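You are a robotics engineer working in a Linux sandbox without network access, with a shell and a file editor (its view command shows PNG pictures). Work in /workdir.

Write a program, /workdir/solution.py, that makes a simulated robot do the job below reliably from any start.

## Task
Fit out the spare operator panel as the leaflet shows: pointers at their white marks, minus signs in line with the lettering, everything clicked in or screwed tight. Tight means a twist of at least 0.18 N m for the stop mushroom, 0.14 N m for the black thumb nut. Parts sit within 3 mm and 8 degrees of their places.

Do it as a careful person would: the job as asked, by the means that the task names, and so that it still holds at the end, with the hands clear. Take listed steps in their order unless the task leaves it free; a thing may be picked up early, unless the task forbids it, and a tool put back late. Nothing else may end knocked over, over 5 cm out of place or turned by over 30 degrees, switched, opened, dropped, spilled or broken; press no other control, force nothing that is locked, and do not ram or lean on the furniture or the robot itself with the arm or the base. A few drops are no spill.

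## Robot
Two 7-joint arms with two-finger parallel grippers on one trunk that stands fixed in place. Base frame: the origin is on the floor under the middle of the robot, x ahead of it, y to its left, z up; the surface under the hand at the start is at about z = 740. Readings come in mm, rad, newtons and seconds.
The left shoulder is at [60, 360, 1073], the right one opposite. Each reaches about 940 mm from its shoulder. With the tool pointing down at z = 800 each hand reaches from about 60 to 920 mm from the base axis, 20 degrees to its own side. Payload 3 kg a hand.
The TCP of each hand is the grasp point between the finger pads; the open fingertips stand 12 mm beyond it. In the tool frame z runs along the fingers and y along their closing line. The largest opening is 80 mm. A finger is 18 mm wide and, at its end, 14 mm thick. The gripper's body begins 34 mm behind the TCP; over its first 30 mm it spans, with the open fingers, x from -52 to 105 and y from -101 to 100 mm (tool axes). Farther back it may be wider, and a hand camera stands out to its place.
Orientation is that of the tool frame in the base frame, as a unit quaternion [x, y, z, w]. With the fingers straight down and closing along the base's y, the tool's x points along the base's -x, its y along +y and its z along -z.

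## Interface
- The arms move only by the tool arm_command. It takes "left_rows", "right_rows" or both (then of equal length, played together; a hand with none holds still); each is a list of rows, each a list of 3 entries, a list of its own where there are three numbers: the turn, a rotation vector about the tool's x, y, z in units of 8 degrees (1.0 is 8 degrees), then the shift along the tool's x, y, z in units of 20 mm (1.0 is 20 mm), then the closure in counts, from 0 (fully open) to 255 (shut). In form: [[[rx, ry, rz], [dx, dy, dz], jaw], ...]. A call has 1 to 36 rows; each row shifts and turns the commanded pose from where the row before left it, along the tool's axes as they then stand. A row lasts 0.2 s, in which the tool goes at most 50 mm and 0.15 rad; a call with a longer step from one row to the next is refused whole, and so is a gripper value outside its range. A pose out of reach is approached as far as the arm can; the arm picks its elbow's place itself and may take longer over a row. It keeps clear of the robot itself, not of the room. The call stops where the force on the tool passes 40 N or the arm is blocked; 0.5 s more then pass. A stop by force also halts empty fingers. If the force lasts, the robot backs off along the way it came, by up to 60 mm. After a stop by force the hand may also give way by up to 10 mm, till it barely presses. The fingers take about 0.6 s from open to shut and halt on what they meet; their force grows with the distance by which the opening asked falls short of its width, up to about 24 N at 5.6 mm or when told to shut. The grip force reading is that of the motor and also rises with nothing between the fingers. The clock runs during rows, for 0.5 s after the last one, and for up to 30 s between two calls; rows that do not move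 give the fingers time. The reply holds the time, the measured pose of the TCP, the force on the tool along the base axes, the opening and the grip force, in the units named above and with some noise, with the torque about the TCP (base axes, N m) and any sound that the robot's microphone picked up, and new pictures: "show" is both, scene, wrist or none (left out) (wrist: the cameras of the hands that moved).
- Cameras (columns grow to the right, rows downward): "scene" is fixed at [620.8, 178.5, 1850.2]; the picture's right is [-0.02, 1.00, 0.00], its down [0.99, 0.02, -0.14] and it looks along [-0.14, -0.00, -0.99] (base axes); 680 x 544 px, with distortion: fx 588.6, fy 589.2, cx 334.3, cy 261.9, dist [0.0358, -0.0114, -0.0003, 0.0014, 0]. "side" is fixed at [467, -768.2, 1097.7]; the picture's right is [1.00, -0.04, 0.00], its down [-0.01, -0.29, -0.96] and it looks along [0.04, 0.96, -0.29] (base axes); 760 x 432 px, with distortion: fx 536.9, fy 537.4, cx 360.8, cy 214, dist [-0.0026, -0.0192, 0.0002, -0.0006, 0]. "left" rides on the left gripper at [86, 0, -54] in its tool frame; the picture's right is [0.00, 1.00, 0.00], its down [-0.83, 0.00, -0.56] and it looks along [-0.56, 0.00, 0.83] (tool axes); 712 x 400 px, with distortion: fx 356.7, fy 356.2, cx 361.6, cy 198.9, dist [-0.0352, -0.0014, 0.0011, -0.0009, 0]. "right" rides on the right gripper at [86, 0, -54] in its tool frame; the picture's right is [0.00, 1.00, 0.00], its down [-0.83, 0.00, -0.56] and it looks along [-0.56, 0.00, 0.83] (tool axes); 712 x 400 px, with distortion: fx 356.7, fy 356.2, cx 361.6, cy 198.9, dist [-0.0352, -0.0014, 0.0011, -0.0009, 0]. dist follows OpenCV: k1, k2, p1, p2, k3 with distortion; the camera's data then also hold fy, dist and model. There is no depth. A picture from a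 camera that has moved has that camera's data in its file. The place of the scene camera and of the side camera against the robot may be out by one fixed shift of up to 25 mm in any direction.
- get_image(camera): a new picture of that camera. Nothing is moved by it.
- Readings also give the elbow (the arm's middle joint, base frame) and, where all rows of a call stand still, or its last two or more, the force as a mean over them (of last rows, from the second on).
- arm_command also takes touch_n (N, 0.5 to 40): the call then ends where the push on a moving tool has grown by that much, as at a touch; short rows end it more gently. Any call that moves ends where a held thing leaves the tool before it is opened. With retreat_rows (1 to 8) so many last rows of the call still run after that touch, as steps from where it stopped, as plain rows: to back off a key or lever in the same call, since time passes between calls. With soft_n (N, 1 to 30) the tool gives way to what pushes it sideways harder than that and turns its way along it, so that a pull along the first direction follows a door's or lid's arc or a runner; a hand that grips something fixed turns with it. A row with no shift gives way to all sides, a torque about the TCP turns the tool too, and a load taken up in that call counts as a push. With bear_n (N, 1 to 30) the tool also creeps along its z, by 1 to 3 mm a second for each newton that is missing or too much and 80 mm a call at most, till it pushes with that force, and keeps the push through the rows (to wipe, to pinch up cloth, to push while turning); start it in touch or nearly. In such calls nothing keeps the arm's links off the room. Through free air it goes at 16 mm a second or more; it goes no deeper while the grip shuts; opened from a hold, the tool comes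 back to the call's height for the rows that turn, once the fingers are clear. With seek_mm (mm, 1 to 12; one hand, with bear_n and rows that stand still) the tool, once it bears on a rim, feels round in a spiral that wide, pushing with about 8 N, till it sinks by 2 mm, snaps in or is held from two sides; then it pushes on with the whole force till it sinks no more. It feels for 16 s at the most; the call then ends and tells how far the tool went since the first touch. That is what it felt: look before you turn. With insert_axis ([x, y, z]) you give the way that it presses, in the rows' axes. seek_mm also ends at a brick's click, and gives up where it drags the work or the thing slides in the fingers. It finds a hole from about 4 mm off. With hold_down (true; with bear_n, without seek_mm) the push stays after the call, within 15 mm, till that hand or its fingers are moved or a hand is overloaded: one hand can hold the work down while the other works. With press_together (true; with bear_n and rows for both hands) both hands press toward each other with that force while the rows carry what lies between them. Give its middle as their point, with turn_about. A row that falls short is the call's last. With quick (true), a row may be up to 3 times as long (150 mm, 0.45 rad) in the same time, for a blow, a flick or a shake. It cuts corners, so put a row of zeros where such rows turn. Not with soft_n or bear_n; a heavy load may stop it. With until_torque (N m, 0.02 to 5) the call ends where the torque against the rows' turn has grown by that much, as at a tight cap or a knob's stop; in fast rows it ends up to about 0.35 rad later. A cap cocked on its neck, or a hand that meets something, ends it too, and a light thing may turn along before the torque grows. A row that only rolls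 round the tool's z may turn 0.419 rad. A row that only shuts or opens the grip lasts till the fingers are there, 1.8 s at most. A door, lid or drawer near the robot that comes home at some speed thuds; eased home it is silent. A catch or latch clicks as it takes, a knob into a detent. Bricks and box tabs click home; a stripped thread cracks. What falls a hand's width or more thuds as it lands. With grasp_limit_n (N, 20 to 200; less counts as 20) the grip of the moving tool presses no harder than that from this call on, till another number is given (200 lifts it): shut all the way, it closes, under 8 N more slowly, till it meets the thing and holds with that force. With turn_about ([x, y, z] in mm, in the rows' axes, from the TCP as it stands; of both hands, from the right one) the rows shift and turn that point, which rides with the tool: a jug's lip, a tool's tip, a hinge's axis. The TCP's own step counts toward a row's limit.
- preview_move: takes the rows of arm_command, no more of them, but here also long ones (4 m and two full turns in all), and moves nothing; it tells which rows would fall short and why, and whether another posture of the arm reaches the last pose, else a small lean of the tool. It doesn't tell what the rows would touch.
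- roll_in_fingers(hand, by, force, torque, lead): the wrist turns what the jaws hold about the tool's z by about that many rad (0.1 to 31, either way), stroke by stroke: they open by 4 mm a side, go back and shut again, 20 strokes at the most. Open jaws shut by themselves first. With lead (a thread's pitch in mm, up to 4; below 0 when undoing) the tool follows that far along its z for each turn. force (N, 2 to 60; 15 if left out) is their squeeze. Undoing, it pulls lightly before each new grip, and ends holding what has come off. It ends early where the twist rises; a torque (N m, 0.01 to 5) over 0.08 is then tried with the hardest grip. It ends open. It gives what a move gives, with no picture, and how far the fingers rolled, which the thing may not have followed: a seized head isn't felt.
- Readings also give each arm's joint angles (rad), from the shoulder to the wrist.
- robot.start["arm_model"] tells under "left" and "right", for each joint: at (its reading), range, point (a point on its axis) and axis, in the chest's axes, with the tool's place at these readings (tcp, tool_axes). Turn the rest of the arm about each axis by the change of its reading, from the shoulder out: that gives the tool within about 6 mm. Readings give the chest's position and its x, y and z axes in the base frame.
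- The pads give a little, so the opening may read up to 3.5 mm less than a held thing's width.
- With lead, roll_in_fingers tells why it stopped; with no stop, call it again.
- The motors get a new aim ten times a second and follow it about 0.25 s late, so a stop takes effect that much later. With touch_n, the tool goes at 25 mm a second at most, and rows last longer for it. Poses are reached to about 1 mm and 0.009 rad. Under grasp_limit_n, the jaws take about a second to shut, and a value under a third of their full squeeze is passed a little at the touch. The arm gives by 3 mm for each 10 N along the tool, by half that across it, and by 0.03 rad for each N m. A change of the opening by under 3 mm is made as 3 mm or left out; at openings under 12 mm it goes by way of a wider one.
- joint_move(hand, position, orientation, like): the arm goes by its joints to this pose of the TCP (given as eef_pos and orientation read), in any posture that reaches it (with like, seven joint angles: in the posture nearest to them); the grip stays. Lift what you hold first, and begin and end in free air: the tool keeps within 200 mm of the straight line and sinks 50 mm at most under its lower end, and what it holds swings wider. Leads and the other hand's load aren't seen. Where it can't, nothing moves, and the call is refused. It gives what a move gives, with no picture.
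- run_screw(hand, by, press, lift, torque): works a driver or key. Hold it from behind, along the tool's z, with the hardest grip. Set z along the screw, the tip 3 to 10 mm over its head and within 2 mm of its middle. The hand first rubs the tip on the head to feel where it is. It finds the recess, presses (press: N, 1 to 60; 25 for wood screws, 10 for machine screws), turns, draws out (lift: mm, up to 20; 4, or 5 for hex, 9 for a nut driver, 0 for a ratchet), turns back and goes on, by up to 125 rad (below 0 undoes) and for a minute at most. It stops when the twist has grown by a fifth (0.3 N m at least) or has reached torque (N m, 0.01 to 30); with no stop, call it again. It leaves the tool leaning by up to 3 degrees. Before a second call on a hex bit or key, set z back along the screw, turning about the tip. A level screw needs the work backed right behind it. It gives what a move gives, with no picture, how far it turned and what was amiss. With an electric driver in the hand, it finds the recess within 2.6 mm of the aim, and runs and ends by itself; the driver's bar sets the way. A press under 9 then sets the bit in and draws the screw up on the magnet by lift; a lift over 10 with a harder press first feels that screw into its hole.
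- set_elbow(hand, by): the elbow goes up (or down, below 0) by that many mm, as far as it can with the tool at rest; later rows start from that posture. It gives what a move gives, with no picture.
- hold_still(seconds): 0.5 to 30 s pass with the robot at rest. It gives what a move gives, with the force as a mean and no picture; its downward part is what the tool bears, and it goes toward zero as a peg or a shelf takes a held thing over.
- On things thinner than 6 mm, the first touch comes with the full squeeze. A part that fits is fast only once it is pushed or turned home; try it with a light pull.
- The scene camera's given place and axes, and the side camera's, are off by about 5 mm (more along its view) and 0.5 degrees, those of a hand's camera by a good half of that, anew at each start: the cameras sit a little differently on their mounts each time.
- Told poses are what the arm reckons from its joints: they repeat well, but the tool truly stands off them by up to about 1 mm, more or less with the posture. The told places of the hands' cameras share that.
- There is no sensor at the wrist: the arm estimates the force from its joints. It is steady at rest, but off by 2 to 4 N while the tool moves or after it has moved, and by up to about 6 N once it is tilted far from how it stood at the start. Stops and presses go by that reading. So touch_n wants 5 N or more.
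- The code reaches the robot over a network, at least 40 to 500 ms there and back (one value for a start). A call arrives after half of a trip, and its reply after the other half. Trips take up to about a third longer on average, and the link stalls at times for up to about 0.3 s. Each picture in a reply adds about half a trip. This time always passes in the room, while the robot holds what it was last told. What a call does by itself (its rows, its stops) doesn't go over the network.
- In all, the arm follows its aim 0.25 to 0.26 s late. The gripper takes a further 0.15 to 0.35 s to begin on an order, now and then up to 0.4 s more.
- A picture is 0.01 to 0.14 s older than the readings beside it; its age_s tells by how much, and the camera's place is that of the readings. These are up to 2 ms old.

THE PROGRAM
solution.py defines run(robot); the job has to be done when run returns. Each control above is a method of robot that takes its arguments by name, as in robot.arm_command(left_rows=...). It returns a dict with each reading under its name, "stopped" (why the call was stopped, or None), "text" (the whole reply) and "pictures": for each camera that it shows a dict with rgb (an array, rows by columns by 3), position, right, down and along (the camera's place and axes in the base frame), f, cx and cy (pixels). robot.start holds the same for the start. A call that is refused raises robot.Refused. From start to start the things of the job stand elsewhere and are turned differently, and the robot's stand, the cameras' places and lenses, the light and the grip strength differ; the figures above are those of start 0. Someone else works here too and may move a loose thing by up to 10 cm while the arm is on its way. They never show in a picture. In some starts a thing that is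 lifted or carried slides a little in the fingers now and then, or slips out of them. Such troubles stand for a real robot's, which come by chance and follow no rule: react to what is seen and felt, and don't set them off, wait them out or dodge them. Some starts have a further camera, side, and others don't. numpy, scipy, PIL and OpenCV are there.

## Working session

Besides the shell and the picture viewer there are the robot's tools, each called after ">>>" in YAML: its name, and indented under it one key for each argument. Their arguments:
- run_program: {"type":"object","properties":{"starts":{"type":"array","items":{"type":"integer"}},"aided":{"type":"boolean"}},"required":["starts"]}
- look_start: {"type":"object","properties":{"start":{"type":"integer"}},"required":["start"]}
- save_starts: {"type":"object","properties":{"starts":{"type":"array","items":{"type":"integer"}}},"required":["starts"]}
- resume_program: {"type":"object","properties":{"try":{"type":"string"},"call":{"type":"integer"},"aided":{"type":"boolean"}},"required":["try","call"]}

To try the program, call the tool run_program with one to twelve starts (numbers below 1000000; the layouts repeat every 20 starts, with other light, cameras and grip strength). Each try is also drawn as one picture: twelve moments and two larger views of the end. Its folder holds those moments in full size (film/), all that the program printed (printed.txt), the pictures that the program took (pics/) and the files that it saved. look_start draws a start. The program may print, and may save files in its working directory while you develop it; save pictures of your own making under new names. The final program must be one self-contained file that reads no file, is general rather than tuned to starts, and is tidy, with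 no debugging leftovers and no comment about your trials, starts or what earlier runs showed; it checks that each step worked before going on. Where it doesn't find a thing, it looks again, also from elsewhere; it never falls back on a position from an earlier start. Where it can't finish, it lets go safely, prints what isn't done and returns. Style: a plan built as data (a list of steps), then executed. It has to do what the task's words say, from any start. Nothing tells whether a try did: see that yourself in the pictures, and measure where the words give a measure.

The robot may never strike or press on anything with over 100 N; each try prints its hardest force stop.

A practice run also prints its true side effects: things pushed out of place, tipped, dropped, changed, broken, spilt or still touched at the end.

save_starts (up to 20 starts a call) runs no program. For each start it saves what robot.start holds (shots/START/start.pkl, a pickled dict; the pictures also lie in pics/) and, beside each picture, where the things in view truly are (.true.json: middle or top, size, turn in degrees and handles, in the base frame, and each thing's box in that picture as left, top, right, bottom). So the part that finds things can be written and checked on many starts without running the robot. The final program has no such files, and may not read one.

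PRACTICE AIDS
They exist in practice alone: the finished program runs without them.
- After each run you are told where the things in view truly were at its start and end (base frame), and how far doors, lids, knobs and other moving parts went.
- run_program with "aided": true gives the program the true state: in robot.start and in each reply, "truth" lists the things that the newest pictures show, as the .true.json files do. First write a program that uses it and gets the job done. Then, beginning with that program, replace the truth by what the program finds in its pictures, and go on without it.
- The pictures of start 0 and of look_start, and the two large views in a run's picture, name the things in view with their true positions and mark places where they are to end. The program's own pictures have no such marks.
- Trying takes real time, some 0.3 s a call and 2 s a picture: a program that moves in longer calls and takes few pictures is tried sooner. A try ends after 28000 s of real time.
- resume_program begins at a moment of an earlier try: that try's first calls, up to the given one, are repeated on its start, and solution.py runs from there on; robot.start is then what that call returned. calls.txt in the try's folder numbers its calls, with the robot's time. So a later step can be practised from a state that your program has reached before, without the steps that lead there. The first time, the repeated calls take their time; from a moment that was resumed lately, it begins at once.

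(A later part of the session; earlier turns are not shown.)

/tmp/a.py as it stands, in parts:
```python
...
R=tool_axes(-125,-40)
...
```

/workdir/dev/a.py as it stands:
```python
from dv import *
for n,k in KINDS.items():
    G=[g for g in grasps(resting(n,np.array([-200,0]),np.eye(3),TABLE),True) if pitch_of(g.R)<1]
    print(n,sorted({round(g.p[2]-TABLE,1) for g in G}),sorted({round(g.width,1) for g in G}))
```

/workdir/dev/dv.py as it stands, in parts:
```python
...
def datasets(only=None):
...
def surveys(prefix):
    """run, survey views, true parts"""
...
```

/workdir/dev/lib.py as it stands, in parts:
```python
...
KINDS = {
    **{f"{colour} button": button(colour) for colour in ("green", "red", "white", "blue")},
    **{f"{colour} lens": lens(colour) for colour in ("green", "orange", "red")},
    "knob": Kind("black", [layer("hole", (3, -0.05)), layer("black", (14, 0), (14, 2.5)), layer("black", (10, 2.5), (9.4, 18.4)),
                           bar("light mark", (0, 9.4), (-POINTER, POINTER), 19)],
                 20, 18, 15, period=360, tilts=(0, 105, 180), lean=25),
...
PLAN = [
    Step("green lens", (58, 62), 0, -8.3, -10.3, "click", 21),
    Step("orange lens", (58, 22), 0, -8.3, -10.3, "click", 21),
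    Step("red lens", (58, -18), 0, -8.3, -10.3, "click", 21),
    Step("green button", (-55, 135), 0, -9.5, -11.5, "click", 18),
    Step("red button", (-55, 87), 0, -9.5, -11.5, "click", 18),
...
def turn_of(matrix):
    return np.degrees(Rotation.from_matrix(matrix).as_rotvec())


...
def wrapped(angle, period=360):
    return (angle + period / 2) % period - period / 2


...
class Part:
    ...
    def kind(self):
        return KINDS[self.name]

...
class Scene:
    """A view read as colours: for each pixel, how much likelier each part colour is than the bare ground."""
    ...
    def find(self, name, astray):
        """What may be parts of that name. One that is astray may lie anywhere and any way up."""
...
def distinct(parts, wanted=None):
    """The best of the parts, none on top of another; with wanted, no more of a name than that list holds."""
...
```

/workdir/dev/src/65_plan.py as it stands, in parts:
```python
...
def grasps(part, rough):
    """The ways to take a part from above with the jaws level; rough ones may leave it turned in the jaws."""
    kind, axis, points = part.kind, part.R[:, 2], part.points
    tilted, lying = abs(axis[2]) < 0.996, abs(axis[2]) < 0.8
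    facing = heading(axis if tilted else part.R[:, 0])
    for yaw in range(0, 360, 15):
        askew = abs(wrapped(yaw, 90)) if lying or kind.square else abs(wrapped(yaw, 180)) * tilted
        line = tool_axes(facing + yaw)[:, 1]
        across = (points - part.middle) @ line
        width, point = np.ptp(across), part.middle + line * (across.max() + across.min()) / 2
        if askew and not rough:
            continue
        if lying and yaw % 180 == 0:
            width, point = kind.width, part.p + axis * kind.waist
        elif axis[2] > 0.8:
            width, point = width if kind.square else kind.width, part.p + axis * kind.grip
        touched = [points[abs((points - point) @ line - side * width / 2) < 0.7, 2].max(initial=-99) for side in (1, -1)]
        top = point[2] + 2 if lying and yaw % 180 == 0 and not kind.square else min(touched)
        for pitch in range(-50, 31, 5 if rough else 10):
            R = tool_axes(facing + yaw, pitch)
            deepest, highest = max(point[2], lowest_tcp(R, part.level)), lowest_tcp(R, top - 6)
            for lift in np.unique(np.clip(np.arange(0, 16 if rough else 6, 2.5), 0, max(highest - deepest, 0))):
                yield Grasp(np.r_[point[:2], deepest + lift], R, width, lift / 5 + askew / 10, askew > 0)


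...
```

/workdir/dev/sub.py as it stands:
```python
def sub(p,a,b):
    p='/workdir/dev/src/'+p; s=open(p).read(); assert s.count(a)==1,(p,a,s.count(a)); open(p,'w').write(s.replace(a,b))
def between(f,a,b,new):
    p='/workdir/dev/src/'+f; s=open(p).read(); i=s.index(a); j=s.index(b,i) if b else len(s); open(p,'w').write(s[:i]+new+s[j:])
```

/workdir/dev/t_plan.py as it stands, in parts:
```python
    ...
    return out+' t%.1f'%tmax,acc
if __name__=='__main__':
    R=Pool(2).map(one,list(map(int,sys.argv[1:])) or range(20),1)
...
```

```bash
cd /workdir/dev; export OMP_NUM_THREADS=1 OPENBLAS_NUM_THREADS=1; python - <<'E'
from sub import *
sub('65_plan.py',"points[abs((points - point) @ line - side * width / 2) < 0.7, 2].max(initial=-99)","points[side * (points - point) @ line > width / 2 - 1.3, 2].max(initial=-99)")
E
./build.sh x_sab.py; python a.py | tail -3 | cut -c1-150
cat > t_find.py <<'E'
from dv import *
from multiprocessing import Pool
cv2.setNumThreads(1)
WANT=[s.name for s in PLAN]
def one(k):
    if k<20: d=next(datasets([k])); V,T=d['V'],d['truth']
    else: _,V,T=list(surveys('024'))[k-20]
    I=[]
    for v in V:
        s=Scene(v); I=distinct([f for n in KINDS for f in s.find(n,False)]+I,WANT)
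    miss=[t.name for t in T if not any(f.name==t.name and np.hypot(*(f.middle-t.middle)[:2])<7 and (abs(wrapped(turn_of(f.R@t.R.T)[2],t.kind.period or 360))<25 or not(t.kind.period or t.tilt>30)) for f in I)]
    return '%d:%d%s %.2f'%(k,len(I),miss or '',min(f.match for f in I))
if __name__=='__main__': print('  '.join(Pool(2).map(one,range(32))))
E
time python t_find.py
```

```text
hand wheel [np.float64(15.0), np.float64(17.5), np.float64(20.0), np.float64(22.5), np.float64(24.1)] [45.5]
stop mushroom [np.float64(27.0), np.float64(29.6), np.float64(31.4)] [39.6]
thumb nut [np.float64(16.5), np.float64(19.0), np.float64(21.5), np.float64(22.8)] [25.5]
0:19 0.68  1:19 0.68  2:19 0.63  3:19 0.65  4:19 0.62  5:19 0.68  6:19 0.62  7:19 0.60  8:19 0.53  9:19 0.50  10:19 0.62  11:19 0.64  12:19 0.52  13:19 0.61  14:19 0.65  15:19 0.66  16:19 0.59  17:19 0.66  18:19 0.61  19:19 0.51  20:19['red lens'] 0.68  21:19 0.65  22:19 0.67  23:19 0.66  24:19 0.63  25:19 0.59  26:19 0.58  27:19 0.54  28:19 0.61  29:19 0.60  30:19 0.64  31:19 0.63
real	1m31.018s
user	2m55.141s
sys	0m0.734s
```

>>> run_program:
  starts: [215,201,205,207,210,219]
  aided: true

```text
start 215: the program ran to its end; ended at 4947 s after 2642 calls; force stops 5, the hardest at 40 N; side effects: none; picture: runs/026_start215/film.png
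truly, at the start (base frame, mm): stop collar middle [787.0, 360.0, 745.0], turned 81.0 degrees; scale ring middle [863.0, -231.0, 744.0], turned 173.0 degrees; hand feed wheel middle [894.0, -92.0, 748.0], turned 100.0 degrees; green lamp lens middle [854.0, 482.0, 751.0], turned -66.0 degrees; orange lamp lens middle [542.0, -9.0, 751.0], turned 76.0 degrees; red lamp lens middle [906.0, 156.0, 751.0], turned -2.0 degrees; green push button middle [613.0, 474.0, 753.0], turned -59.0 degrees; red push button middle [929.0, 376.0, 753.0], turned -117.0 degrees; white push button middle [619.0, 122.0, 753.0], turned 113.0 degrees; blue push button middle [620.0, 268.0, 753.0], turned -102.0 degrees; pointer knob middle [680.0, 289.0, 749.0], turned 165.0 degrees; pointer knob middle [544.0, 277.0, 749.0], turned 152.0 degrees; pointer knob middle [456.0, -248.0, 749.0], turned -130.0 degrees; white plus keycap middle [791.0, -174.0, 750.0], turned -40.0 degrees; yellow minus keycap middle [619.0, -267.0, 750.0], turned 144.0 degrees; yellow minus keycap middle [552.0, 35.0, 750.0], turned 128.0 degrees
truly, at the end (base frame, mm): stop collar middle [786.0, 355.0, 745.0], turned 80.0 degrees; scale ring middle [675.0, -61.0, 790.0], turned 126.0 degrees; hand feed wheel middle [894.0, -92.0, 748.0], turned 100.0 degrees; green lamp lens middle [783.0, 112.0, 790.0], turned -91.0 degrees; orange lamp lens middle [783.0, 72.0, 790.0], turned -151.0 degrees; red lamp lens middle [906.0, 156.0, 751.0], turned -2.0 degrees; green push button middle [670.0, 185.0, 788.0], turned -41.0 degrees; red push button middle [670.0, 137.0, 788.0], turned -72.0 degrees; white push button middle [670.0, 89.0, 788.0], turned 145.0 degrees; blue push button middle [670.0, 41.0, 788.0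], turned -86.0 degrees; pointer knob middle [729.0, 64.0, 798.0], turned -90.0 degrees; pointer knob middle [729.0, 116.0, 798.0], turned -89.0 degrees; pointer knob middle [729.0, 12.0, 798.0], turned -91.0 degrees; white plus keycap middle [797.0, -62.0, 788.0], turned 0.0 degrees; yellow minus keycap middle [737.0, -62.0, 788.0], turned 90.0 degrees; yellow minus keycap middle [767.0, -32.0, 788.0], turned 91.0 degrees
its posture: it found no way there; nothing moved
The right arm keeps its posture: it found no way there; nothing moved
The right arm keeps its posture: it found no way there; nothing moved
Trying again: the fingers met something on their way to the hand wheel.
The right arm keeps its posture: it found no way there; nothing moved
The right arm keeps its posture: it found no way there; nothing moved
Trying again: the fingers met something on their way to the hand wheel.
The right arm keeps its posture: it found no way there; nothing moved
The right arm keeps its posture: it found no way there; nothing moved
Trying again: the fingers met something on their way to the hand wheel.
The right arm keeps its posture: it found no way there; nothing moved
The right arm keeps its posture: it found no way there; nothing moved
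Trying again: there is no way to take the hand wheel.
The right arm keeps its posture: it found no way there; nothing moved
The right arm keeps its posture: it found no way there; nothing moved
The left arm keeps its posture: it found no way there; nothing moved
The left arm keeps its posture: it found no way there; nothing moved
The left arm keeps its posture: it found no way there; nothing moved
The right arm keeps its posture: it found no way there; nothing moved
The right arm keeps its posture: it found no way there; nothing moved
The left arm keeps its posture: it found no way there; nothing moved
The right arm keeps its posture: it found no way there; nothing moved
The right arm keeps its posture: it found no way there; nothing moved
The left arm keeps its posture: it found no way there; nothing moved
The right arm keeps its posture: it found no way there; nothing moved
The right arm keeps its posture: it found no way there; nothing moved
Trying again: the hand wheel couldn't be made out.
Trying again: the fingers met something on their way to the hand wheel.
The right arm keeps its posture: it found no way there; nothing moved
The right arm keeps its posture: it found no way there; nothing moved
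Trying again: the fingers met something on their way to the hand wheel.
The right arm keeps its posture: it found no way there; nothing moved
The right arm keeps its posture: it found no way there; nothing moved
Trying again: there is no way to take the hand wheel.
STUCK the hand wheel couldn't be fitted
Trying again: the part slipped out of the fingers.
Trying again: the part slipped out of the fingers.
Not done: red lens, stop collar, hand wheel

start 201: the program ran to its end; ended at 4524 s after 1965 calls; force stops 0; side effects: none; picture: runs/026_start201/film.png
truly, at the start (base frame, mm): stop collar middle [677.0, 308.0, 745.0], turned -150.0 degrees; scale ring middle [778.0, -224.0, 744.0], turned 7.0 degrees; hand feed wheel middle [793.0, 4.0, 748.0], turned -61.0 degrees; green lamp lens middle [792.0, 271.0, 751.0], turned -116.0 degrees; orange lamp lens middle [462.0, 397.0, 751.0], turned 118.0 degrees; red lamp lens middle [477.0, 6.0, 751.0], turned 156.0 degrees; green push button middle [441.0, 278.0, 753.0], turned 97.0 degrees; red push button middle [785.0, 341.0, 753.0], turned 108.0 degrees; white push button middle [780.0, 159.0, 753.0], turned 164.0 degrees; blue push button middle [615.0, 231.0, 753.0], turned -61.0 degrees; pointer knob middle [609.0, 431.0, 749.0], turned -123.0 degrees; pointer knob middle [499.0, 128.0, 749.0], turned 144.0 degrees; pointer knob middle [593.0, -209.0, 749.0], turned 151.0 degrees; white plus keycap middle [650.0, -343.0, 750.0], turned -20.0 degrees; yellow minus keycap middle [682.0, -431.0, 750.0], turned -162.0 degrees; yellow minus keycap middle [765.0, -302.0, 750.0], turned -62.0 degrees
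truly, at the end (base frame, mm): stop collar middle [673.0, 126.0, 791.0], turned -129.0 degrees; scale ring middle [575.0, -112.0, 790.0], turned -44.0 degrees; hand feed wheel middle [575.0, -112.0, 804.0], turned -38.0 degrees; green lamp lens middle [683.0, 62.0, 790.0], turned 141.0 degrees; orange lamp lens middle [683.0, 22.0, 790.0], turned 82.0 degrees; red lamp lens middle [683.0, -18.0, 790.0], turned -45.0 degrees; green push button middle [570.0, 135.0, 788.0], turned 82.0 degrees; red push button middle [570.0, 87.0, 788.0], turned -139.0 degrees; white push button middle [570.0, 39.0, 788.0], turned 159.0 degrees; blue push button middle [570.0, -9.0, 788.0], turned -76.0 degrees; pointer knob middle [629.0, 14.0, 798.0], turned -90.0 degrees; pointer knob middle [629.0, 66.0, 798.0], turned -89.0 degrees; pointer knob middle [629.0, -38.0, 798.0], turned -90.0 degrees; white plus keycap middle [697.0, -112.0, 788.0], turned 0.0 degrees; yellow minus keycap middle [637.0, -112.0, 788.0], turned -90.0 degrees; yellow minus keycap middle [667.0, -82.0, 788.0], turned -90.0 degrees
Trying again: the part slipped out of the fingers.
Trying again: the part slipped out of the fingers.
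Trying again: the part slipped out of the fingers.
Trying again: the red button isn't where it was.
Trying again: the part slipped out of the fingers.
Trying again: the knob slipped out of the fingers.
Trying again: the part slipped out of the fingers.
Trying again: the knob wasn't gripped as meant.
Trying again: the knob couldn't be made out.
Trying again: the knob couldn't be made out.
Trying again: the knob couldn't be made out.
Trying again: the knob couldn't be made out.
Trying again: the knob wasn't gripped as meant.
Trying again: the knob wasn't gripped as meant.
Trying again: the knob wasn't gripped as meant.
Trying again: the part slipped out of the fingers.
Trying again: the knob couldn't be made out.
Trying again: the part slipped out of the fingers.
Trying again: the part slipped out of the fingers.
Trying again: the part slipped out of the fingers.
Trying again: the part slipped out of the fingers.
Trying again: the part slipped out of the fingers.
Trying again: the part slipped out of the fingers.
The panel is fitted out.

start 205: the program ran to its end; ended at 2132 s after 1200 calls; force stops 5, the hardest at 43 N; side effects: none; picture: runs/026_start205/film.png
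truly, at the start (base frame, mm): stop collar middle [751.0, 47.0, 745.0], turned 21.0 degrees; scale ring middle [740.0, -330.0, 744.0], turned -163.0 degrees; hand feed wheel middle [493.0, -337.0, 748.0], turned 17.0 degrees; green lamp lens middle [374.0, 115.0, 751.0], turned -99.0 degrees; orange lamp lens middle [651.0, 122.0, 751.0], turned 35.0 degrees; red lamp lens middle [592.0, 269.0, 751.0], turned -97.0 degrees; green push button middle [480.0, 207.0, 753.0], turned 123.0 degrees; red push button middle [403.0, -69.0, 753.0], turned -152.0 degrees; white push button middle [756.0, 235.0, 753.0], turned 107.0 degrees; blue push button middle [588.0, 134.0, 753.0], turned 171.0 degrees; pointer knob middle [691.0, 326.0, 749.0], turned -136.0 degrees; pointer knob middle [438.0, 89.0, 749.0], turned 134.0 degrees; pointer knob middle [565.0, -413.0, 749.0], turned -70.0 degrees; white plus keycap middle [655.0, -325.0, 750.0], turned -110.0 degrees; yellow minus keycap middle [751.0, -110.0, 750.0], turned 25.0 degrees; yellow minus keycap middle [631.0, -399.0, 750.0], turned 114.0 degrees
truly, at the end (base frame, mm): stop collar middle [623.0, 27.0, 791.0], turned -38.0 degrees; scale ring middle [525.0, -212.0, 790.0], turned -134.0 degrees; hand feed wheel middle [526.0, -212.0, 804.0], turned 34.0 degrees; green lamp lens middle [633.0, -38.0, 790.0], turned 102.0 degrees; orange lamp lens middle [633.0, -78.0, 790.0], turned -152.0 degrees; red lamp lens middle [633.0, -118.0, 790.0], turned -116.0 degrees; green push button middle [520.0, 35.0, 788.0], turned 123.0 degrees; red push button middle [520.0, -13.0, 788.0], turned -125.0 degrees; white push button middle [520.0, -61.0, 788.0], turned 63.0 degrees; blue push button middle [520.0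, -109.0, 788.0], turned 154.0 degrees; pointer knob middle [579.0, -138.0, 798.0], turned -91.0 degrees; pointer knob middle [579.0, -34.0, 798.0], turned -91.0 degrees; pointer knob middle [579.0, -86.0, 798.0], turned -90.0 degrees; white plus keycap middle [647.0, -212.0, 788.0], turned -91.0 degrees; yellow minus keycap middle [587.0, -212.0, 788.0], turned 90.0 degrees; yellow minus keycap middle [617.0, -182.0, 788.0], turned 90.0 degrees
Trying again: the part slipped out of the fingers.
Trying again: the part slipped out of the fingers.
Trying again: the part slipped out of the fingers.
Trying again: the part slipped out of the fingers.
Trying again: the hand was stopped on its way.
Trying again: the part slipped out of the fingers.
Trying again: the part slipped out of the fingers.
Trying again: the part slipped out of the fingers.
Trying again: the part slipped out of the fingers.
Trying again: the part slipped out of the fingers.
Trying again: the part slipped out of the fingers.
Trying again: the part slipped out of the fingers.
The panel is fitted out.

start 207: the program ran to its end; ended at 10886 s after 5921 calls; force stops 1, the hardest at 40 N; side effects: none; picture: runs/026_start207/film.png
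truly, at the start (base frame, mm): stop collar middle [728.0, 90.0, 745.0], turned -30.0 degrees; scale ring middle [352.0, -52.0, 744.0], turned 148.0 degrees; hand feed wheel middle [563.0, -206.0, 748.0], turned -139.0 degrees; green lamp lens middle [670.0, 378.0, 751.0], turned 8.0 degrees; orange lamp lens middle [518.0, 378.0, 751.0], turned -65.0 degrees; red lamp lens middle [682.0, 216.0, 751.0], turned 82.0 degrees; green push button middle [395.0, 134.0, 753.0], turned -107.0 degrees; red push button middle [453.0, 50.0, 753.0], turned -117.0 degrees; white push button middle [717.0, 398.0, 753.0], turned 36.0 degrees; blue push button middle [571.0, 430.0, 753.0], turned 159.0 degrees; pointer knob middle [639.0, 278.0, 749.0], turned 62.0 degrees; pointer knob middle [412.0, 372.0, 749.0], turned 107.0 degrees; pointer knob middle [780.0, -232.0, 749.0], turned -122.0 degrees; white plus keycap middle [438.0, -220.0, 750.0], turned 169.0 degrees; yellow minus keycap middle [427.0, -8.0, 750.0], turned 69.0 degrees; yellow minus keycap middle [765.0, -286.0, 750.0], turned 122.0 degrees
truly, at the end (base frame, mm): stop collar middle [622.0, 177.0, 791.0], turned -98.0 degrees; scale ring middle [525.0, -62.0, 790.0], turned 149.0 degrees; hand feed wheel middle [524.0, -62.0, 804.0], turned -84.0 degrees; green lamp lens middle [633.0, 112.0, 790.0], turned 90.0 degrees; orange lamp lens middle [633.0, 72.0, 790.0], turned 100.0 degrees; red lamp lens middle [633.0, 32.0, 790.0], turned 90.0 degrees; green push button middle [520.0, 185.0, 787.0], turned -107.0 degrees; red push button middle [520.0, 137.0, 788.0], turned 12.0 degrees; white push button middle [520.0, 89.0, 788.0], turned 35.0 degrees; blue push button middle [520.0, 41.0, 788.0],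 turned 159.0 degrees; pointer knob middle [579.0, 116.0, 798.0], turned -92.0 degrees; pointer knob middle [579.0, 12.0, 798.0], turned -91.0 degrees; pointer knob middle [780.0, -232.0, 749.0], turned -122.0 degrees; white plus keycap middle [617.0, -92.0, 788.0], turned 89.0 degrees; yellow minus keycap middle [617.0, -32.0, 788.0], turned 90.0 degrees; yellow minus keycap middle [587.0, -62.0, 788.0], turned 90.0 degrees
Trying again: the part slipped out of the fingers.
Trying again: the part slipped out of the fingers.
Trying again: the knob can't be put down as it is held.
Trying again: the part slipped out of the fingers.
Trying again: the part slipped out of the fingers.
Trying again: the knob wasn't gripped as meant.
Trying again: the knob wasn't gripped as meant.
Trying again: the knob wasn't gripped as meant.
Trying again: the knob wasn't gripped as meant.
Trying again: the knob wasn't gripped as meant.
Trying again: the knob wasn't gripped as meant.
Trying again: the knob wasn't gripped as meant.
Trying again: the knob couldn't be stood upright.
Trying again: the knob wasn't gripped as meant.
Trying again: the knob wasn't gripped as meant.
STUCK the knob couldn't be fitted
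Trying again: the part slipped out of the fingers.
Trying again: the part slipped out of the fingers.
Trying again: the part slipped out of the fingers.
Trying again: the part slipped out of the fingers.
Trying again: the part slipped out of the fingers.
Trying again: the part slipped out of the fingers.
Trying again: the stop mushroom couldn't be made out.
Trying again: the stop mushroom couldn't be made out.
Trying again: the stop mushroom couldn't be made out.
Trying again: the stop mushroom couldn't be made out.
Trying again: the stop mushroom couldn't be made out.
Trying again: the stop mushroom couldn't be made out.
Trying again: the stop mushroom couldn't be made out.
Trying again: the stop mushroom couldn't be made out.
Trying again: the stop mushroom couldn't be made out.
STUCK the stop mushroom couldn't be fitted
Not done: knob, stop mushroom

start 210: the program ran to its end; ended at 2100 s after 1151 calls; force stops 1, the hardest at 43 N; side effects: none; picture: runs/026_start210/film.png
truly, at the start (base frame, mm): stop collar middle [742.0, 135.0, 745.0], turned -34.0 degrees; scale ring middle [442.0, -73.0, 744.0], turned 117.0 degrees; hand feed wheel middle [777.0, -279.0, 748.0], turned 48.0 degrees; green lamp lens middle [515.0, 220.0, 751.0], turned 16.0 degrees; orange lamp lens middle [766.0, 64.0, 751.0], turned -82.0 degrees; red lamp lens middle [470.0, 3.0, 751.0], turned 110.0 degrees; green push button middle [443.0, 118.0, 753.0], turned 178.0 degrees; red push button middle [565.0, 243.0, 753.0], turned -157.0 degrees; white push button middle [631.0, 399.0, 753.0], turned -135.0 degrees; blue push button middle [457.0, 305.0, 753.0], turned -84.0 degrees; pointer knob middle [754.0, 274.0, 749.0], turned 163.0 degrees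; pointer knob middle [702.0, 288.0, 749.0], turned -178.0 degrees; pointer knob middle [752.0, -381.0, 749.0], turned -13.0 degrees; white plus keycap middle [684.0, -340.0, 750.0], turned 84.0 degrees; yellow minus keycap middle [787.0, -11.0, 750.0], turned 20.0 degrees; yellow minus keycap middle [680.0, -277.0, 750.0], turned -131.0 degrees
truly, at the end (base frame, mm): stop collar middle [674.0, 126.0, 791.0], turned 11.0 degrees; scale ring middle [575.0, -112.0, 790.0], turned 116.0 degrees; hand feed wheel middle [575.0, -111.0, 804.0], turned 67.0 degrees; green lamp lens middle [683.0, 62.0, 790.0], turned 78.0 degrees; orange lamp lens middle [683.0, 22.0, 790.0], turned 108.0 degrees; red lamp lens middle [683.0, -18.0, 790.0], turned 88.0 degrees; green push button middle [570.0, 135.0, 788.0], turned 178.0 degrees; red push button middle [570.0, 87.0, 788.0], turned -156.0 degrees; white push button middle [570.0, 39.0, 788.0], turned -77.0 degrees; blue push button middle [570.0, -9.0, 788.0], turned -99.0 degrees; pointer knob middle [629.0, 14.0, 798.0], turned -90.0 degrees; pointer knob middle [629.0, 66.0, 798.0], turned -89.0 degrees; pointer knob middle [629.0, -38.0, 798.0], turned -87.0 degrees; white plus keycap middle [697.0, -112.0, 788.0], turned -90.0 degrees; yellow minus keycap middle [667.0, -82.0, 788.0], turned 90.0 degrees; yellow minus keycap middle [637.0, -112.0, 788.0], turned -89.0 degrees
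Trying again: the part slipped out of the fingers.
Trying again: the white button didn't click.
Trying again: the part slipped out of the fingers.
Trying again: the part slipped out of the fingers.
Trying again: the knob didn't go in.
Trying again: the part slipped out of the fingers.
Trying again: the plus keycap couldn't be made out.
Trying again: the part slipped out of the fingers.
Trying again: the part slipped out of the fingers.
Trying again: the part slipped out of the fingers.
The panel is fitted out.

start 219: the program ran to its end; ended at 4000 s after 1357 calls; force stops 0; side effects: none; picture: runs/026_start219/film.png
truly, at the start (base frame, mm): stop collar middle [721.0, 196.0, 745.0], turned 126.0 degrees; scale ring middle [773.0, -224.0, 744.0], turned 179.0 degrees; hand feed wheel middle [679.0, -260.0, 748.0], turned -38.0 degrees; green lamp lens middle [714.0, 320.0, 751.0], turned -80.0 degrees; orange lamp lens middle [440.0, 101.0, 751.0], turned -37.0 degrees; red lamp lens middle [740.0, 396.0, 751.0], turned 97.0 degrees; green push button middle [604.0, 219.0, 753.0], turned -9.0 degrees; red push button middle [791.0, 48.0, 753.0], turned -11.0 degrees; white push button middle [413.0, 296.0, 753.0], turned 47.0 degrees; blue push button middle [522.0, 317.0, 753.0], turned -128.0 degrees; pointer knob middle [503.0, 202.0, 749.0], turned -143.0 degrees; pointer knob middle [614.0, 323.0, 749.0], turned -121.0 degrees; pointer knob middle [430.0, -158.0, 749.0], turned -52.0 degrees; white plus keycap middle [747.0, -62.0, 750.0], turned 43.0 degrees; yellow minus keycap middle [767.0, -159.0, 750.0], turned 71.0 degrees; yellow minus keycap middle [444.0, 18.0, 750.0], turned 129.0 degrees
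truly, at the end (base frame, mm): stop collar middle [673.0, 126.0, 791.0], turned -154.0 degrees; scale ring middle [575.0, -112.0, 790.0], turned -152.0 degrees; hand feed wheel middle [575.0, -112.0, 804.0], turned -80.0 degrees; green lamp lens middle [683.0, 62.0, 790.0], turned 156.0 degrees; orange lamp lens middle [683.0, 22.0, 790.0], turned -67.0 degrees; red lamp lens middle [683.0, -18.0, 790.0], turned 79.0 degrees; green push button middle [570.0, 135.0, 788.0], turned -23.0 degrees; red push button middle [570.0, 87.0, 788.0], turned 88.0 degrees; white push button middle [570.0, 39.0, 788.0], turned 48.0 degrees; blue push button middle [570.0, -9.0, 788.0], turned -69.0 degrees; pointer knob middle [629.0, 66.0, 798.0], turned -91.0 degrees; pointer knob middle [649.0, 401.0, 752.0], turned -175.0 degrees; pointer knob middle [629.0, 14.0, 798.0], turned -91.0 degrees; white plus keycap middle [697.0, -112.0, 788.0], turned 89.0 degrees; yellow minus keycap middle [667.0, -82.0, 788.0], turned 90.0 degrees; yellow minus keycap middle [637.0, -112.0, 788.0], turned 90.0 degrees
Trying again: the part slipped out of the fingers.
Trying again: the blue button isn't where it was.
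Trying again: the part slipped out of the fingers.
Trying again: the knob couldn't be made out.
Trying again: the knob wasn't gripped as meant.
Trying again: the knob wasn't gripped as meant.
Trying again: the knob couldn't be made out.
Trying again: the knob wasn't gripped as meant.
Trying again: the knob wasn't gripped as meant.
Trying again: the knob couldn't be made out.
Trying again: the knob couldn't be made out.
Trying again: the knob couldn't be made out.
STUCK the knob couldn't be fitted
Trying again: the part slipped out of the fingers.
Trying again: the part slipped out of the fingers.
Trying again: the part slipped out of the fingers.
Trying again: the part slipped out of the fingers.
Trying again: the part slipped out of the fingers.
Trying again: the part slipped out of the fingers.
Not done: knob
```

```bash
cd /workdir; ls; ls runs | tail -30; wc -l dev/src/*.py
```

```text
dev
pics
runs
shots
solution.py
start0
022_start1
022_start10
022_start11
022_start14
022_start5
022_start7
023_start2
023_start3
023_start4
023_start6
023_start8
023_start9
024_start100
024_start102
024_start103
024_start104
024_start106
024_start108
024_start109
024_start112
024_start113
024_start116
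024_start117
024_start118
026_start201
026_start205
026_start207
026_start210
026_start215
026_start219
   19 dev/src/10_head.py
   16 dev/src/12_dev.py
  163 dev/src/15_data.py
   42 dev/src/20_geometry.py
   94 dev/src/30_camera.py
   83 dev/src/35_panel.py
  127 dev/src/40_shapes.py
  230 dev/src/45_find.py
  216 dev/src/60_arm.py
  270 dev/src/65_plan.py
  482 dev/src/70_job.py
 1742 total
```

```bash
cd /workdir/dev; cat build.sh; cat src/10_head.py src/12_dev.py src/15_data.py src/20_geometry.py
```

```text
#!/bin/bash
# build.sh [extra]: lib.py = all parts; solution.py = lib + extra. build.sh final: without the dev lines
cd /workdir/dev; cat src/*.py > lib.py
if [ "$1" = final ]; then grep -v '# dev$' lib.py > ../solution.py; else cat lib.py $1 > ../solution.py; fi
"""Fit out the operator panel as its leaflet shows.

Lengths are in mm and angles in degrees, but joint angles and rolls of the wrist in rad. A pose is a
position p and a rotation matrix R in the panel's frame: its origin is the middle of the panel's top,
x runs away from the robot, y to the robot's left and z up. Each arm keeps its own measure of that
frame, since each has its own small errors.
"""
from contextlib import suppress
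from dataclasses import dataclass, replace
from functools import cached_property
from itertools import product

import cv2
import numpy as np
from scipy.ndimage import minimum_filter1d
from scipy.optimize import least_squares
from scipy.spatial.transform import Rotation, Slerp
from scipy.special import expit

np.set_printoptions(suppress=True, linewidth=200, precision=1)  # dev
def note(*a): print(*a, file=open('log.txt', 'a'), flush=True)  # dev
def against_truth(arm, part, axes=np.eye(3)):  # dev
    names = {'hand feed wheel': 'hand wheel', 'pointer knob': 'knob', 'white plus keycap': 'plus keycap', 'yellow minus keycap': 'minus keycap'}  # dev
    things = [t for t in getattr(arm, 'truth', None) or [] if names.get(t['name'], t['name'].replace('lamp ', '').replace('push ', '')) == part.name]  # dev
    if not things: return ''  # dev
    o = arm.calibration.origin; o = np.r_[(o[:2] + [5, 0]).round(-1) - [5, 0], 786]  # dev
    t = min(things, key=lambda t: np.linalg.norm(np.array(t['centre']) - o - part.middle))  # dev
    yaw = heading(part.R[:, 2]) - 90 if part.tilt > 30 else heading(part.R[:, 0]) - 90 * (part.name == 'knob')  # dev
    return '| true-est %s dyaw %.1f %s' % ((np.array(t['centre']) - o - part.middle) @ axes, wrapped(t['yaw'] - yaw, part.kind.period or 360),  'tilt %d' % t['tilt'])  # dev
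KEPT = []  # dev
def keep(tag, arm, view, part):  # dev
    import pickle  # dev
    c = arm.calibration  # dev
    KEPT.append((tag, arm.side, list(view.picture["position"]), view.opening, (c.mount, c.origin, c.yaw, c.grey), part.name, part.p.copy(), part.R.copy(), getattr(arm, 'truth', None), arm.reply["time"]))  # dev
    pickle.dump(KEPT, open('kept.pkl', 'wb'))  # dev
# ---------------------------------------------------------------- the panel and its parts

ROUGH_PANEL = np.array([625.0, 0.0, 786.0])  # where to look first, in the base frame
TABLE = -46.0
PANEL_HALF = np.array([90.0, 165.0])
FEET_HALF = np.array([62.0, 183.0])
# Holes in the panel's top: x, y, radius or half side, square.
HOLES = ([(-55, y, 11.75, False) for y in (135, 87, 39, -9)] + [(58, y, 8.7, False) for y in (62, 22, -18)]
         + [(x, y, 7.8, True) for x, y in ((72, -112), (42, -142), (42, -82), (12, -112))])
# What stands on it: x, y, radius, height.
POSTS = [(48, 126, 11.5, 20), (-50, -112, 8, 10), (-50, -112, 4, 37)] + [(4, y, 7, 14) for y in (66, 14, -38)]
POINTER = 1.6  # half the width of the bar on a knob


def ring(r, z, corner=None, n=32):
    a = (np.arange(n) + 0.5) * 2 * np.pi / n
    c = np.c_[np.cos(a), np.sin(a)]
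    xy = c * r if corner is None else np.sign(c) * (r - corner) + c * corner
    return np.c_[xy, np.full(n, z)]


def layer(colour, *profile, corner=None):
    """A convex slice of a part from (radius, height) pairs; with a corner radius it is square."""
    return colour, np.vstack([ring(r, z, corner) for r, z in profile])


def bar(colour, xs, ys, z):
    return colour, np.array([[x, y, z] for x in xs for y in ys], float)


@dataclass(eq=False)
class Kind:
    """A kind of part, in its own frame: z up from its underside as it is fitted, x along its pointer or dash."""
    colour: str         # the colour that most of it shows
    shape: list         # convex pieces, from the bottom up
    width: float        # across the place where it is gripped
    grip: float         # the TCP's height on it when it is gripped upright
    waist: float        # the height on it at which it is gripped when it lies on its side
    period: int = 0     # it looks the same every so many degrees; 0 if it is round
    square: bool = False
    tilts: tuple = (0, 90, 180)  # at which it can rest, the usual one first
    lean: float = 12    # if it is let go this far from such a tilt, it falls back to it

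    @cached_property
    def side(self):
        """The tilt at which it lies on its side."""
        return min(self.tilts, key=lambda tilt: abs(tilt - 90))

    @cached_property
    def points(self):
        return np.vstack([points for _, points in self.shape])

    @cached_property
    def height(self):
        return self.points[:, 2].max()

    @cached_property
    def radius(self):
        return np.hypot(*self.points[:, :2].T).max()


def button(colour):
    return Kind(colour, [layer("black", (9.3, 0), (10.5, 1.2), (10.5, 12)), layer("steel", (14.9, 12), (14.9, 13.5)),
                         layer(colour, (14.7, 13.5), (14.7, 22.2)), layer("steel", (14.9, 22.2), (14.9, 22.8)),
                         layer("white", (14.9, 22.8)), layer(colour, (11.2, 22.9), (11.2, 26.5))],
                29.6, 25.5, 17.5, tilts=(0, 69, 90, 180))


def lens(colour):
    return Kind(colour, [layer("black", (6.4, 0), (7.4, 1), (7.4, 11)),
                         layer(colour, (11, 11), (10.6, 23), (7.5, 26.3), (3, 28))], 22, 25, 18, tilts=(94, 0, 180))


def keycap(colour, plus):
    long, thin = (-6.7, 6.7), (-1.55, 1.55)
    signs = [bar("dark mark", long, thin, 19.7)] + [bar("dark mark", thin, long, 19.7)] * plus
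    body = [layer("black", (6.6, 0), (6.6, 8.1), corner=0.8), layer(colour, (9.8, 8.1), (9.8, 19.6), corner=1.2)]
    return Kind(colour, body + signs, 20, 22, 15, period=90 if plus else 180, square=True, tilts=(0, 68, 90, 180))


def disc(colour, radius, height, bore):
    return Kind(colour, [layer(colour, (radius, 0), (radius, height)), layer("hole", (bore, height + 0.1))],
                2 * radius + 0.5, 13.3, height / 2, tilts=(0,))


KINDS = {
    **{f"{colour} button": button(colour) for colour in ("green", "red", "white", "blue")},
    **{f"{colour} lens": lens(colour) for colour in ("green", "orange", "red")},
    "knob": Kind("black", [layer("hole", (3, -0.05)), layer("black", (14, 0), (14, 2.5)), layer("black", (10, 2.5), (9.4, 18.4)),
                           bar("light mark", (0, 9.4), (-POINTER, POINTER), 19)],
                 20, 18, 15, period=360, tilts=(0, 105, 180), lean=25),
    "plus keycap": keycap("white", True),
    "minus keycap": keycap("yellow", False),
    "stop collar": disc("yellow", 26.8, 9.4, 11.6),
    "scale ring": disc("black", 28.4, 9.2, 9.2),
    "hand wheel": Kind("white", [layer("steel", (22.4, 0), (22, 16.2)), layer("white", (22, 16.3)),
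                                 layer("hole", (5.1, 16.4))], 45.5, 15, 8, tilts=(0, 90)),
    "stop mushroom": Kind("red", [layer("hole", (11.2, -0.05)), layer("red", (15.4, 0), (15.4, 13)),
                                  layer("red", (15.4, 13), (19.8, 15.5), (19.8, 23.6), (16.5, 27.2), (6.8, 28.5))],
                          39.6, 27, 20, tilts=(0, 74, 180), lean=25),
    "thumb nut": Kind("black", [layer("hole", (4.2, -0.05)), layer("black", (8.5, 0), (8.5, 4.2)),
                                layer("black", (12.3, 4.2), (12.3, 15)), layer("hole", (4.2, 15.1))], 25.5, 16.5, 9.5),
}

# How each colour looks once the panel's grey is taken for white balance: the middle and the spread of
# its brightness against the ground (log), its red less green and its blue less green.
COLOURS = {
    "black": ((-1.0, 0.0, 0.01), (0.6, 0.05, 0.045)),
    "white": ((0.5, 0.025, -0.01), (0.28, 0.04, 0.05)),
    "red": ((-0.1, 0.5, -0.03), (0.35, 0.13, 0.05)),
    "orange": ((0.1, 0.35, -0.28), (0.3, 0.06, 0.07)),
    "yellow": ((0.25, 0.18, -0.47), (0.3, 0.05, 0.09)),
    "green": ((-0.05, -0.36, -0.27), (0.3, 0.13, 0.09)),
    "blue": ((0.05, -0.15, 0.29), (0.25, 0.07, 0.07)),
}
GROUND_SPREAD = (0.08, 0.03, 0.025)


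@dataclass(eq=False)
class Step:
    name: str
    xy: tuple
    mouth: float       # the height of the part's underside where it first meets its hole or post,
    rest: float        # where it has gone in as far as it goes freely,
    seat: float        # and where it is home
    means: str         # "click", "lay" or "screw"
    effort: float = 0  # the push (N) or the twist (N m) to use
    yaw: float = 0
    lead: float = 0    # of its thread

    @cached_property
    def home(self):
        return Part(self.name, np.array([*self.xy, self.seat], float), yawed(self.yaw))

    @property
    def loosely(self):
        """The part in its place, but not pushed or screwed home."""
        return replace(self.home, p=np.array([*self.xy, self.rest], float))


# The leaflet's steps in its order: lenses and buttons, knobs, keycaps, ring and collar, wheel and mushroom, nut.
PLAN = [
    Step("green lens", (58, 62), 0, -8.3, -10.3, "click", 21),
    Step("orange lens", (58, 22), 0, -8.3, -10.3, "click", 21),
    Step("red lens", (58, -18), 0, -8.3, -10.3, "click", 21),
    Step("green button", (-55, 135), 0, -9.5, -11.5, "click", 18),
    Step("red button", (-55, 87), 0, -9.5, -11.5, "click", 18),
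    Step("white button", (-55, 39), 0, -9.5, -11.5, "click", 18),
    Step("blue button", (-55, -9), 0, -9.5, -11.5, "click", 18),
    Step("knob", (4, 66), 14, 4.4, 2.4, "click", 22),
    Step("knob", (4, 14), 14, 4.4, 2.4, "click", 22),
    Step("knob", (4, -38), 14, 4.4, 2.4, "click", 22),
    Step("plus keycap", (72, -112), 0, -6.2, -8.2, "click", 18),
    Step("plus keycap", (42, -142), 0, -6.2, -8.2, "click", 18),
    Step("minus keycap", (42, -82), 0, -6.2, -8.2, "click", 18, yaw=90),
    Step("minus keycap", (12, -112), 0, -6.2, -8.2, "click", 18, yaw=90),
    Step("scale ring", (-50, -112), 37, 0, 0, "lay"),
    Step("stop collar", (48, 126), 20, 0, 0, "lay"),
    Step("hand wheel", (-50, -112), 37, 9.6, 9.6, "lay"),
    Step("stop mushroom", (48, 126), 18.2, 14.6, 10.1, "screw", 0.30, lead=1.5),
    Step("thumb nut", (-50, -112), 37, 33.4, 25.9, "screw", 0.24, lead=1.25),
]


# ---------------------------------------------------------------- geometry

UP = np.array([0.0, 0.0, 1.0])
DOWN = np.diag([-1.0, 1.0, -1.0])


def turn(vector):
    return cv2.Rodrigues(np.radians(np.array(vector, float)))[0]


def turn_of(matrix):
    return np.degrees(Rotation.from_matrix(matrix).as_rotvec())


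def yawed(angle):
    return turn([0, 0, angle])


def heading(vector):
    return np.degrees(np.arctan2(vector[1], vector[0]))


def wrapped(angle, period=360):
    return (angle + period / 2) % period - period / 2


def tool_axes(yaw, pitch=0):
    """Fingers down; a positive pitch swings them away from the camera's side."""
    return yawed(yaw) @ turn([0, -pitch, 0]) @ DOWN


def spread(xs, ys, zs):
    return np.array(list(product(xs, ys, zs)), float)


def swing(a, b):
    """The shortest turn that takes direction a to direction b."""
    axis = np.cross(a, b)
    size = np.linalg.norm(axis)
    return axis / max(size, 1e-9) * np.degrees(np.arctan2(size, np.dot(a, b)))
```

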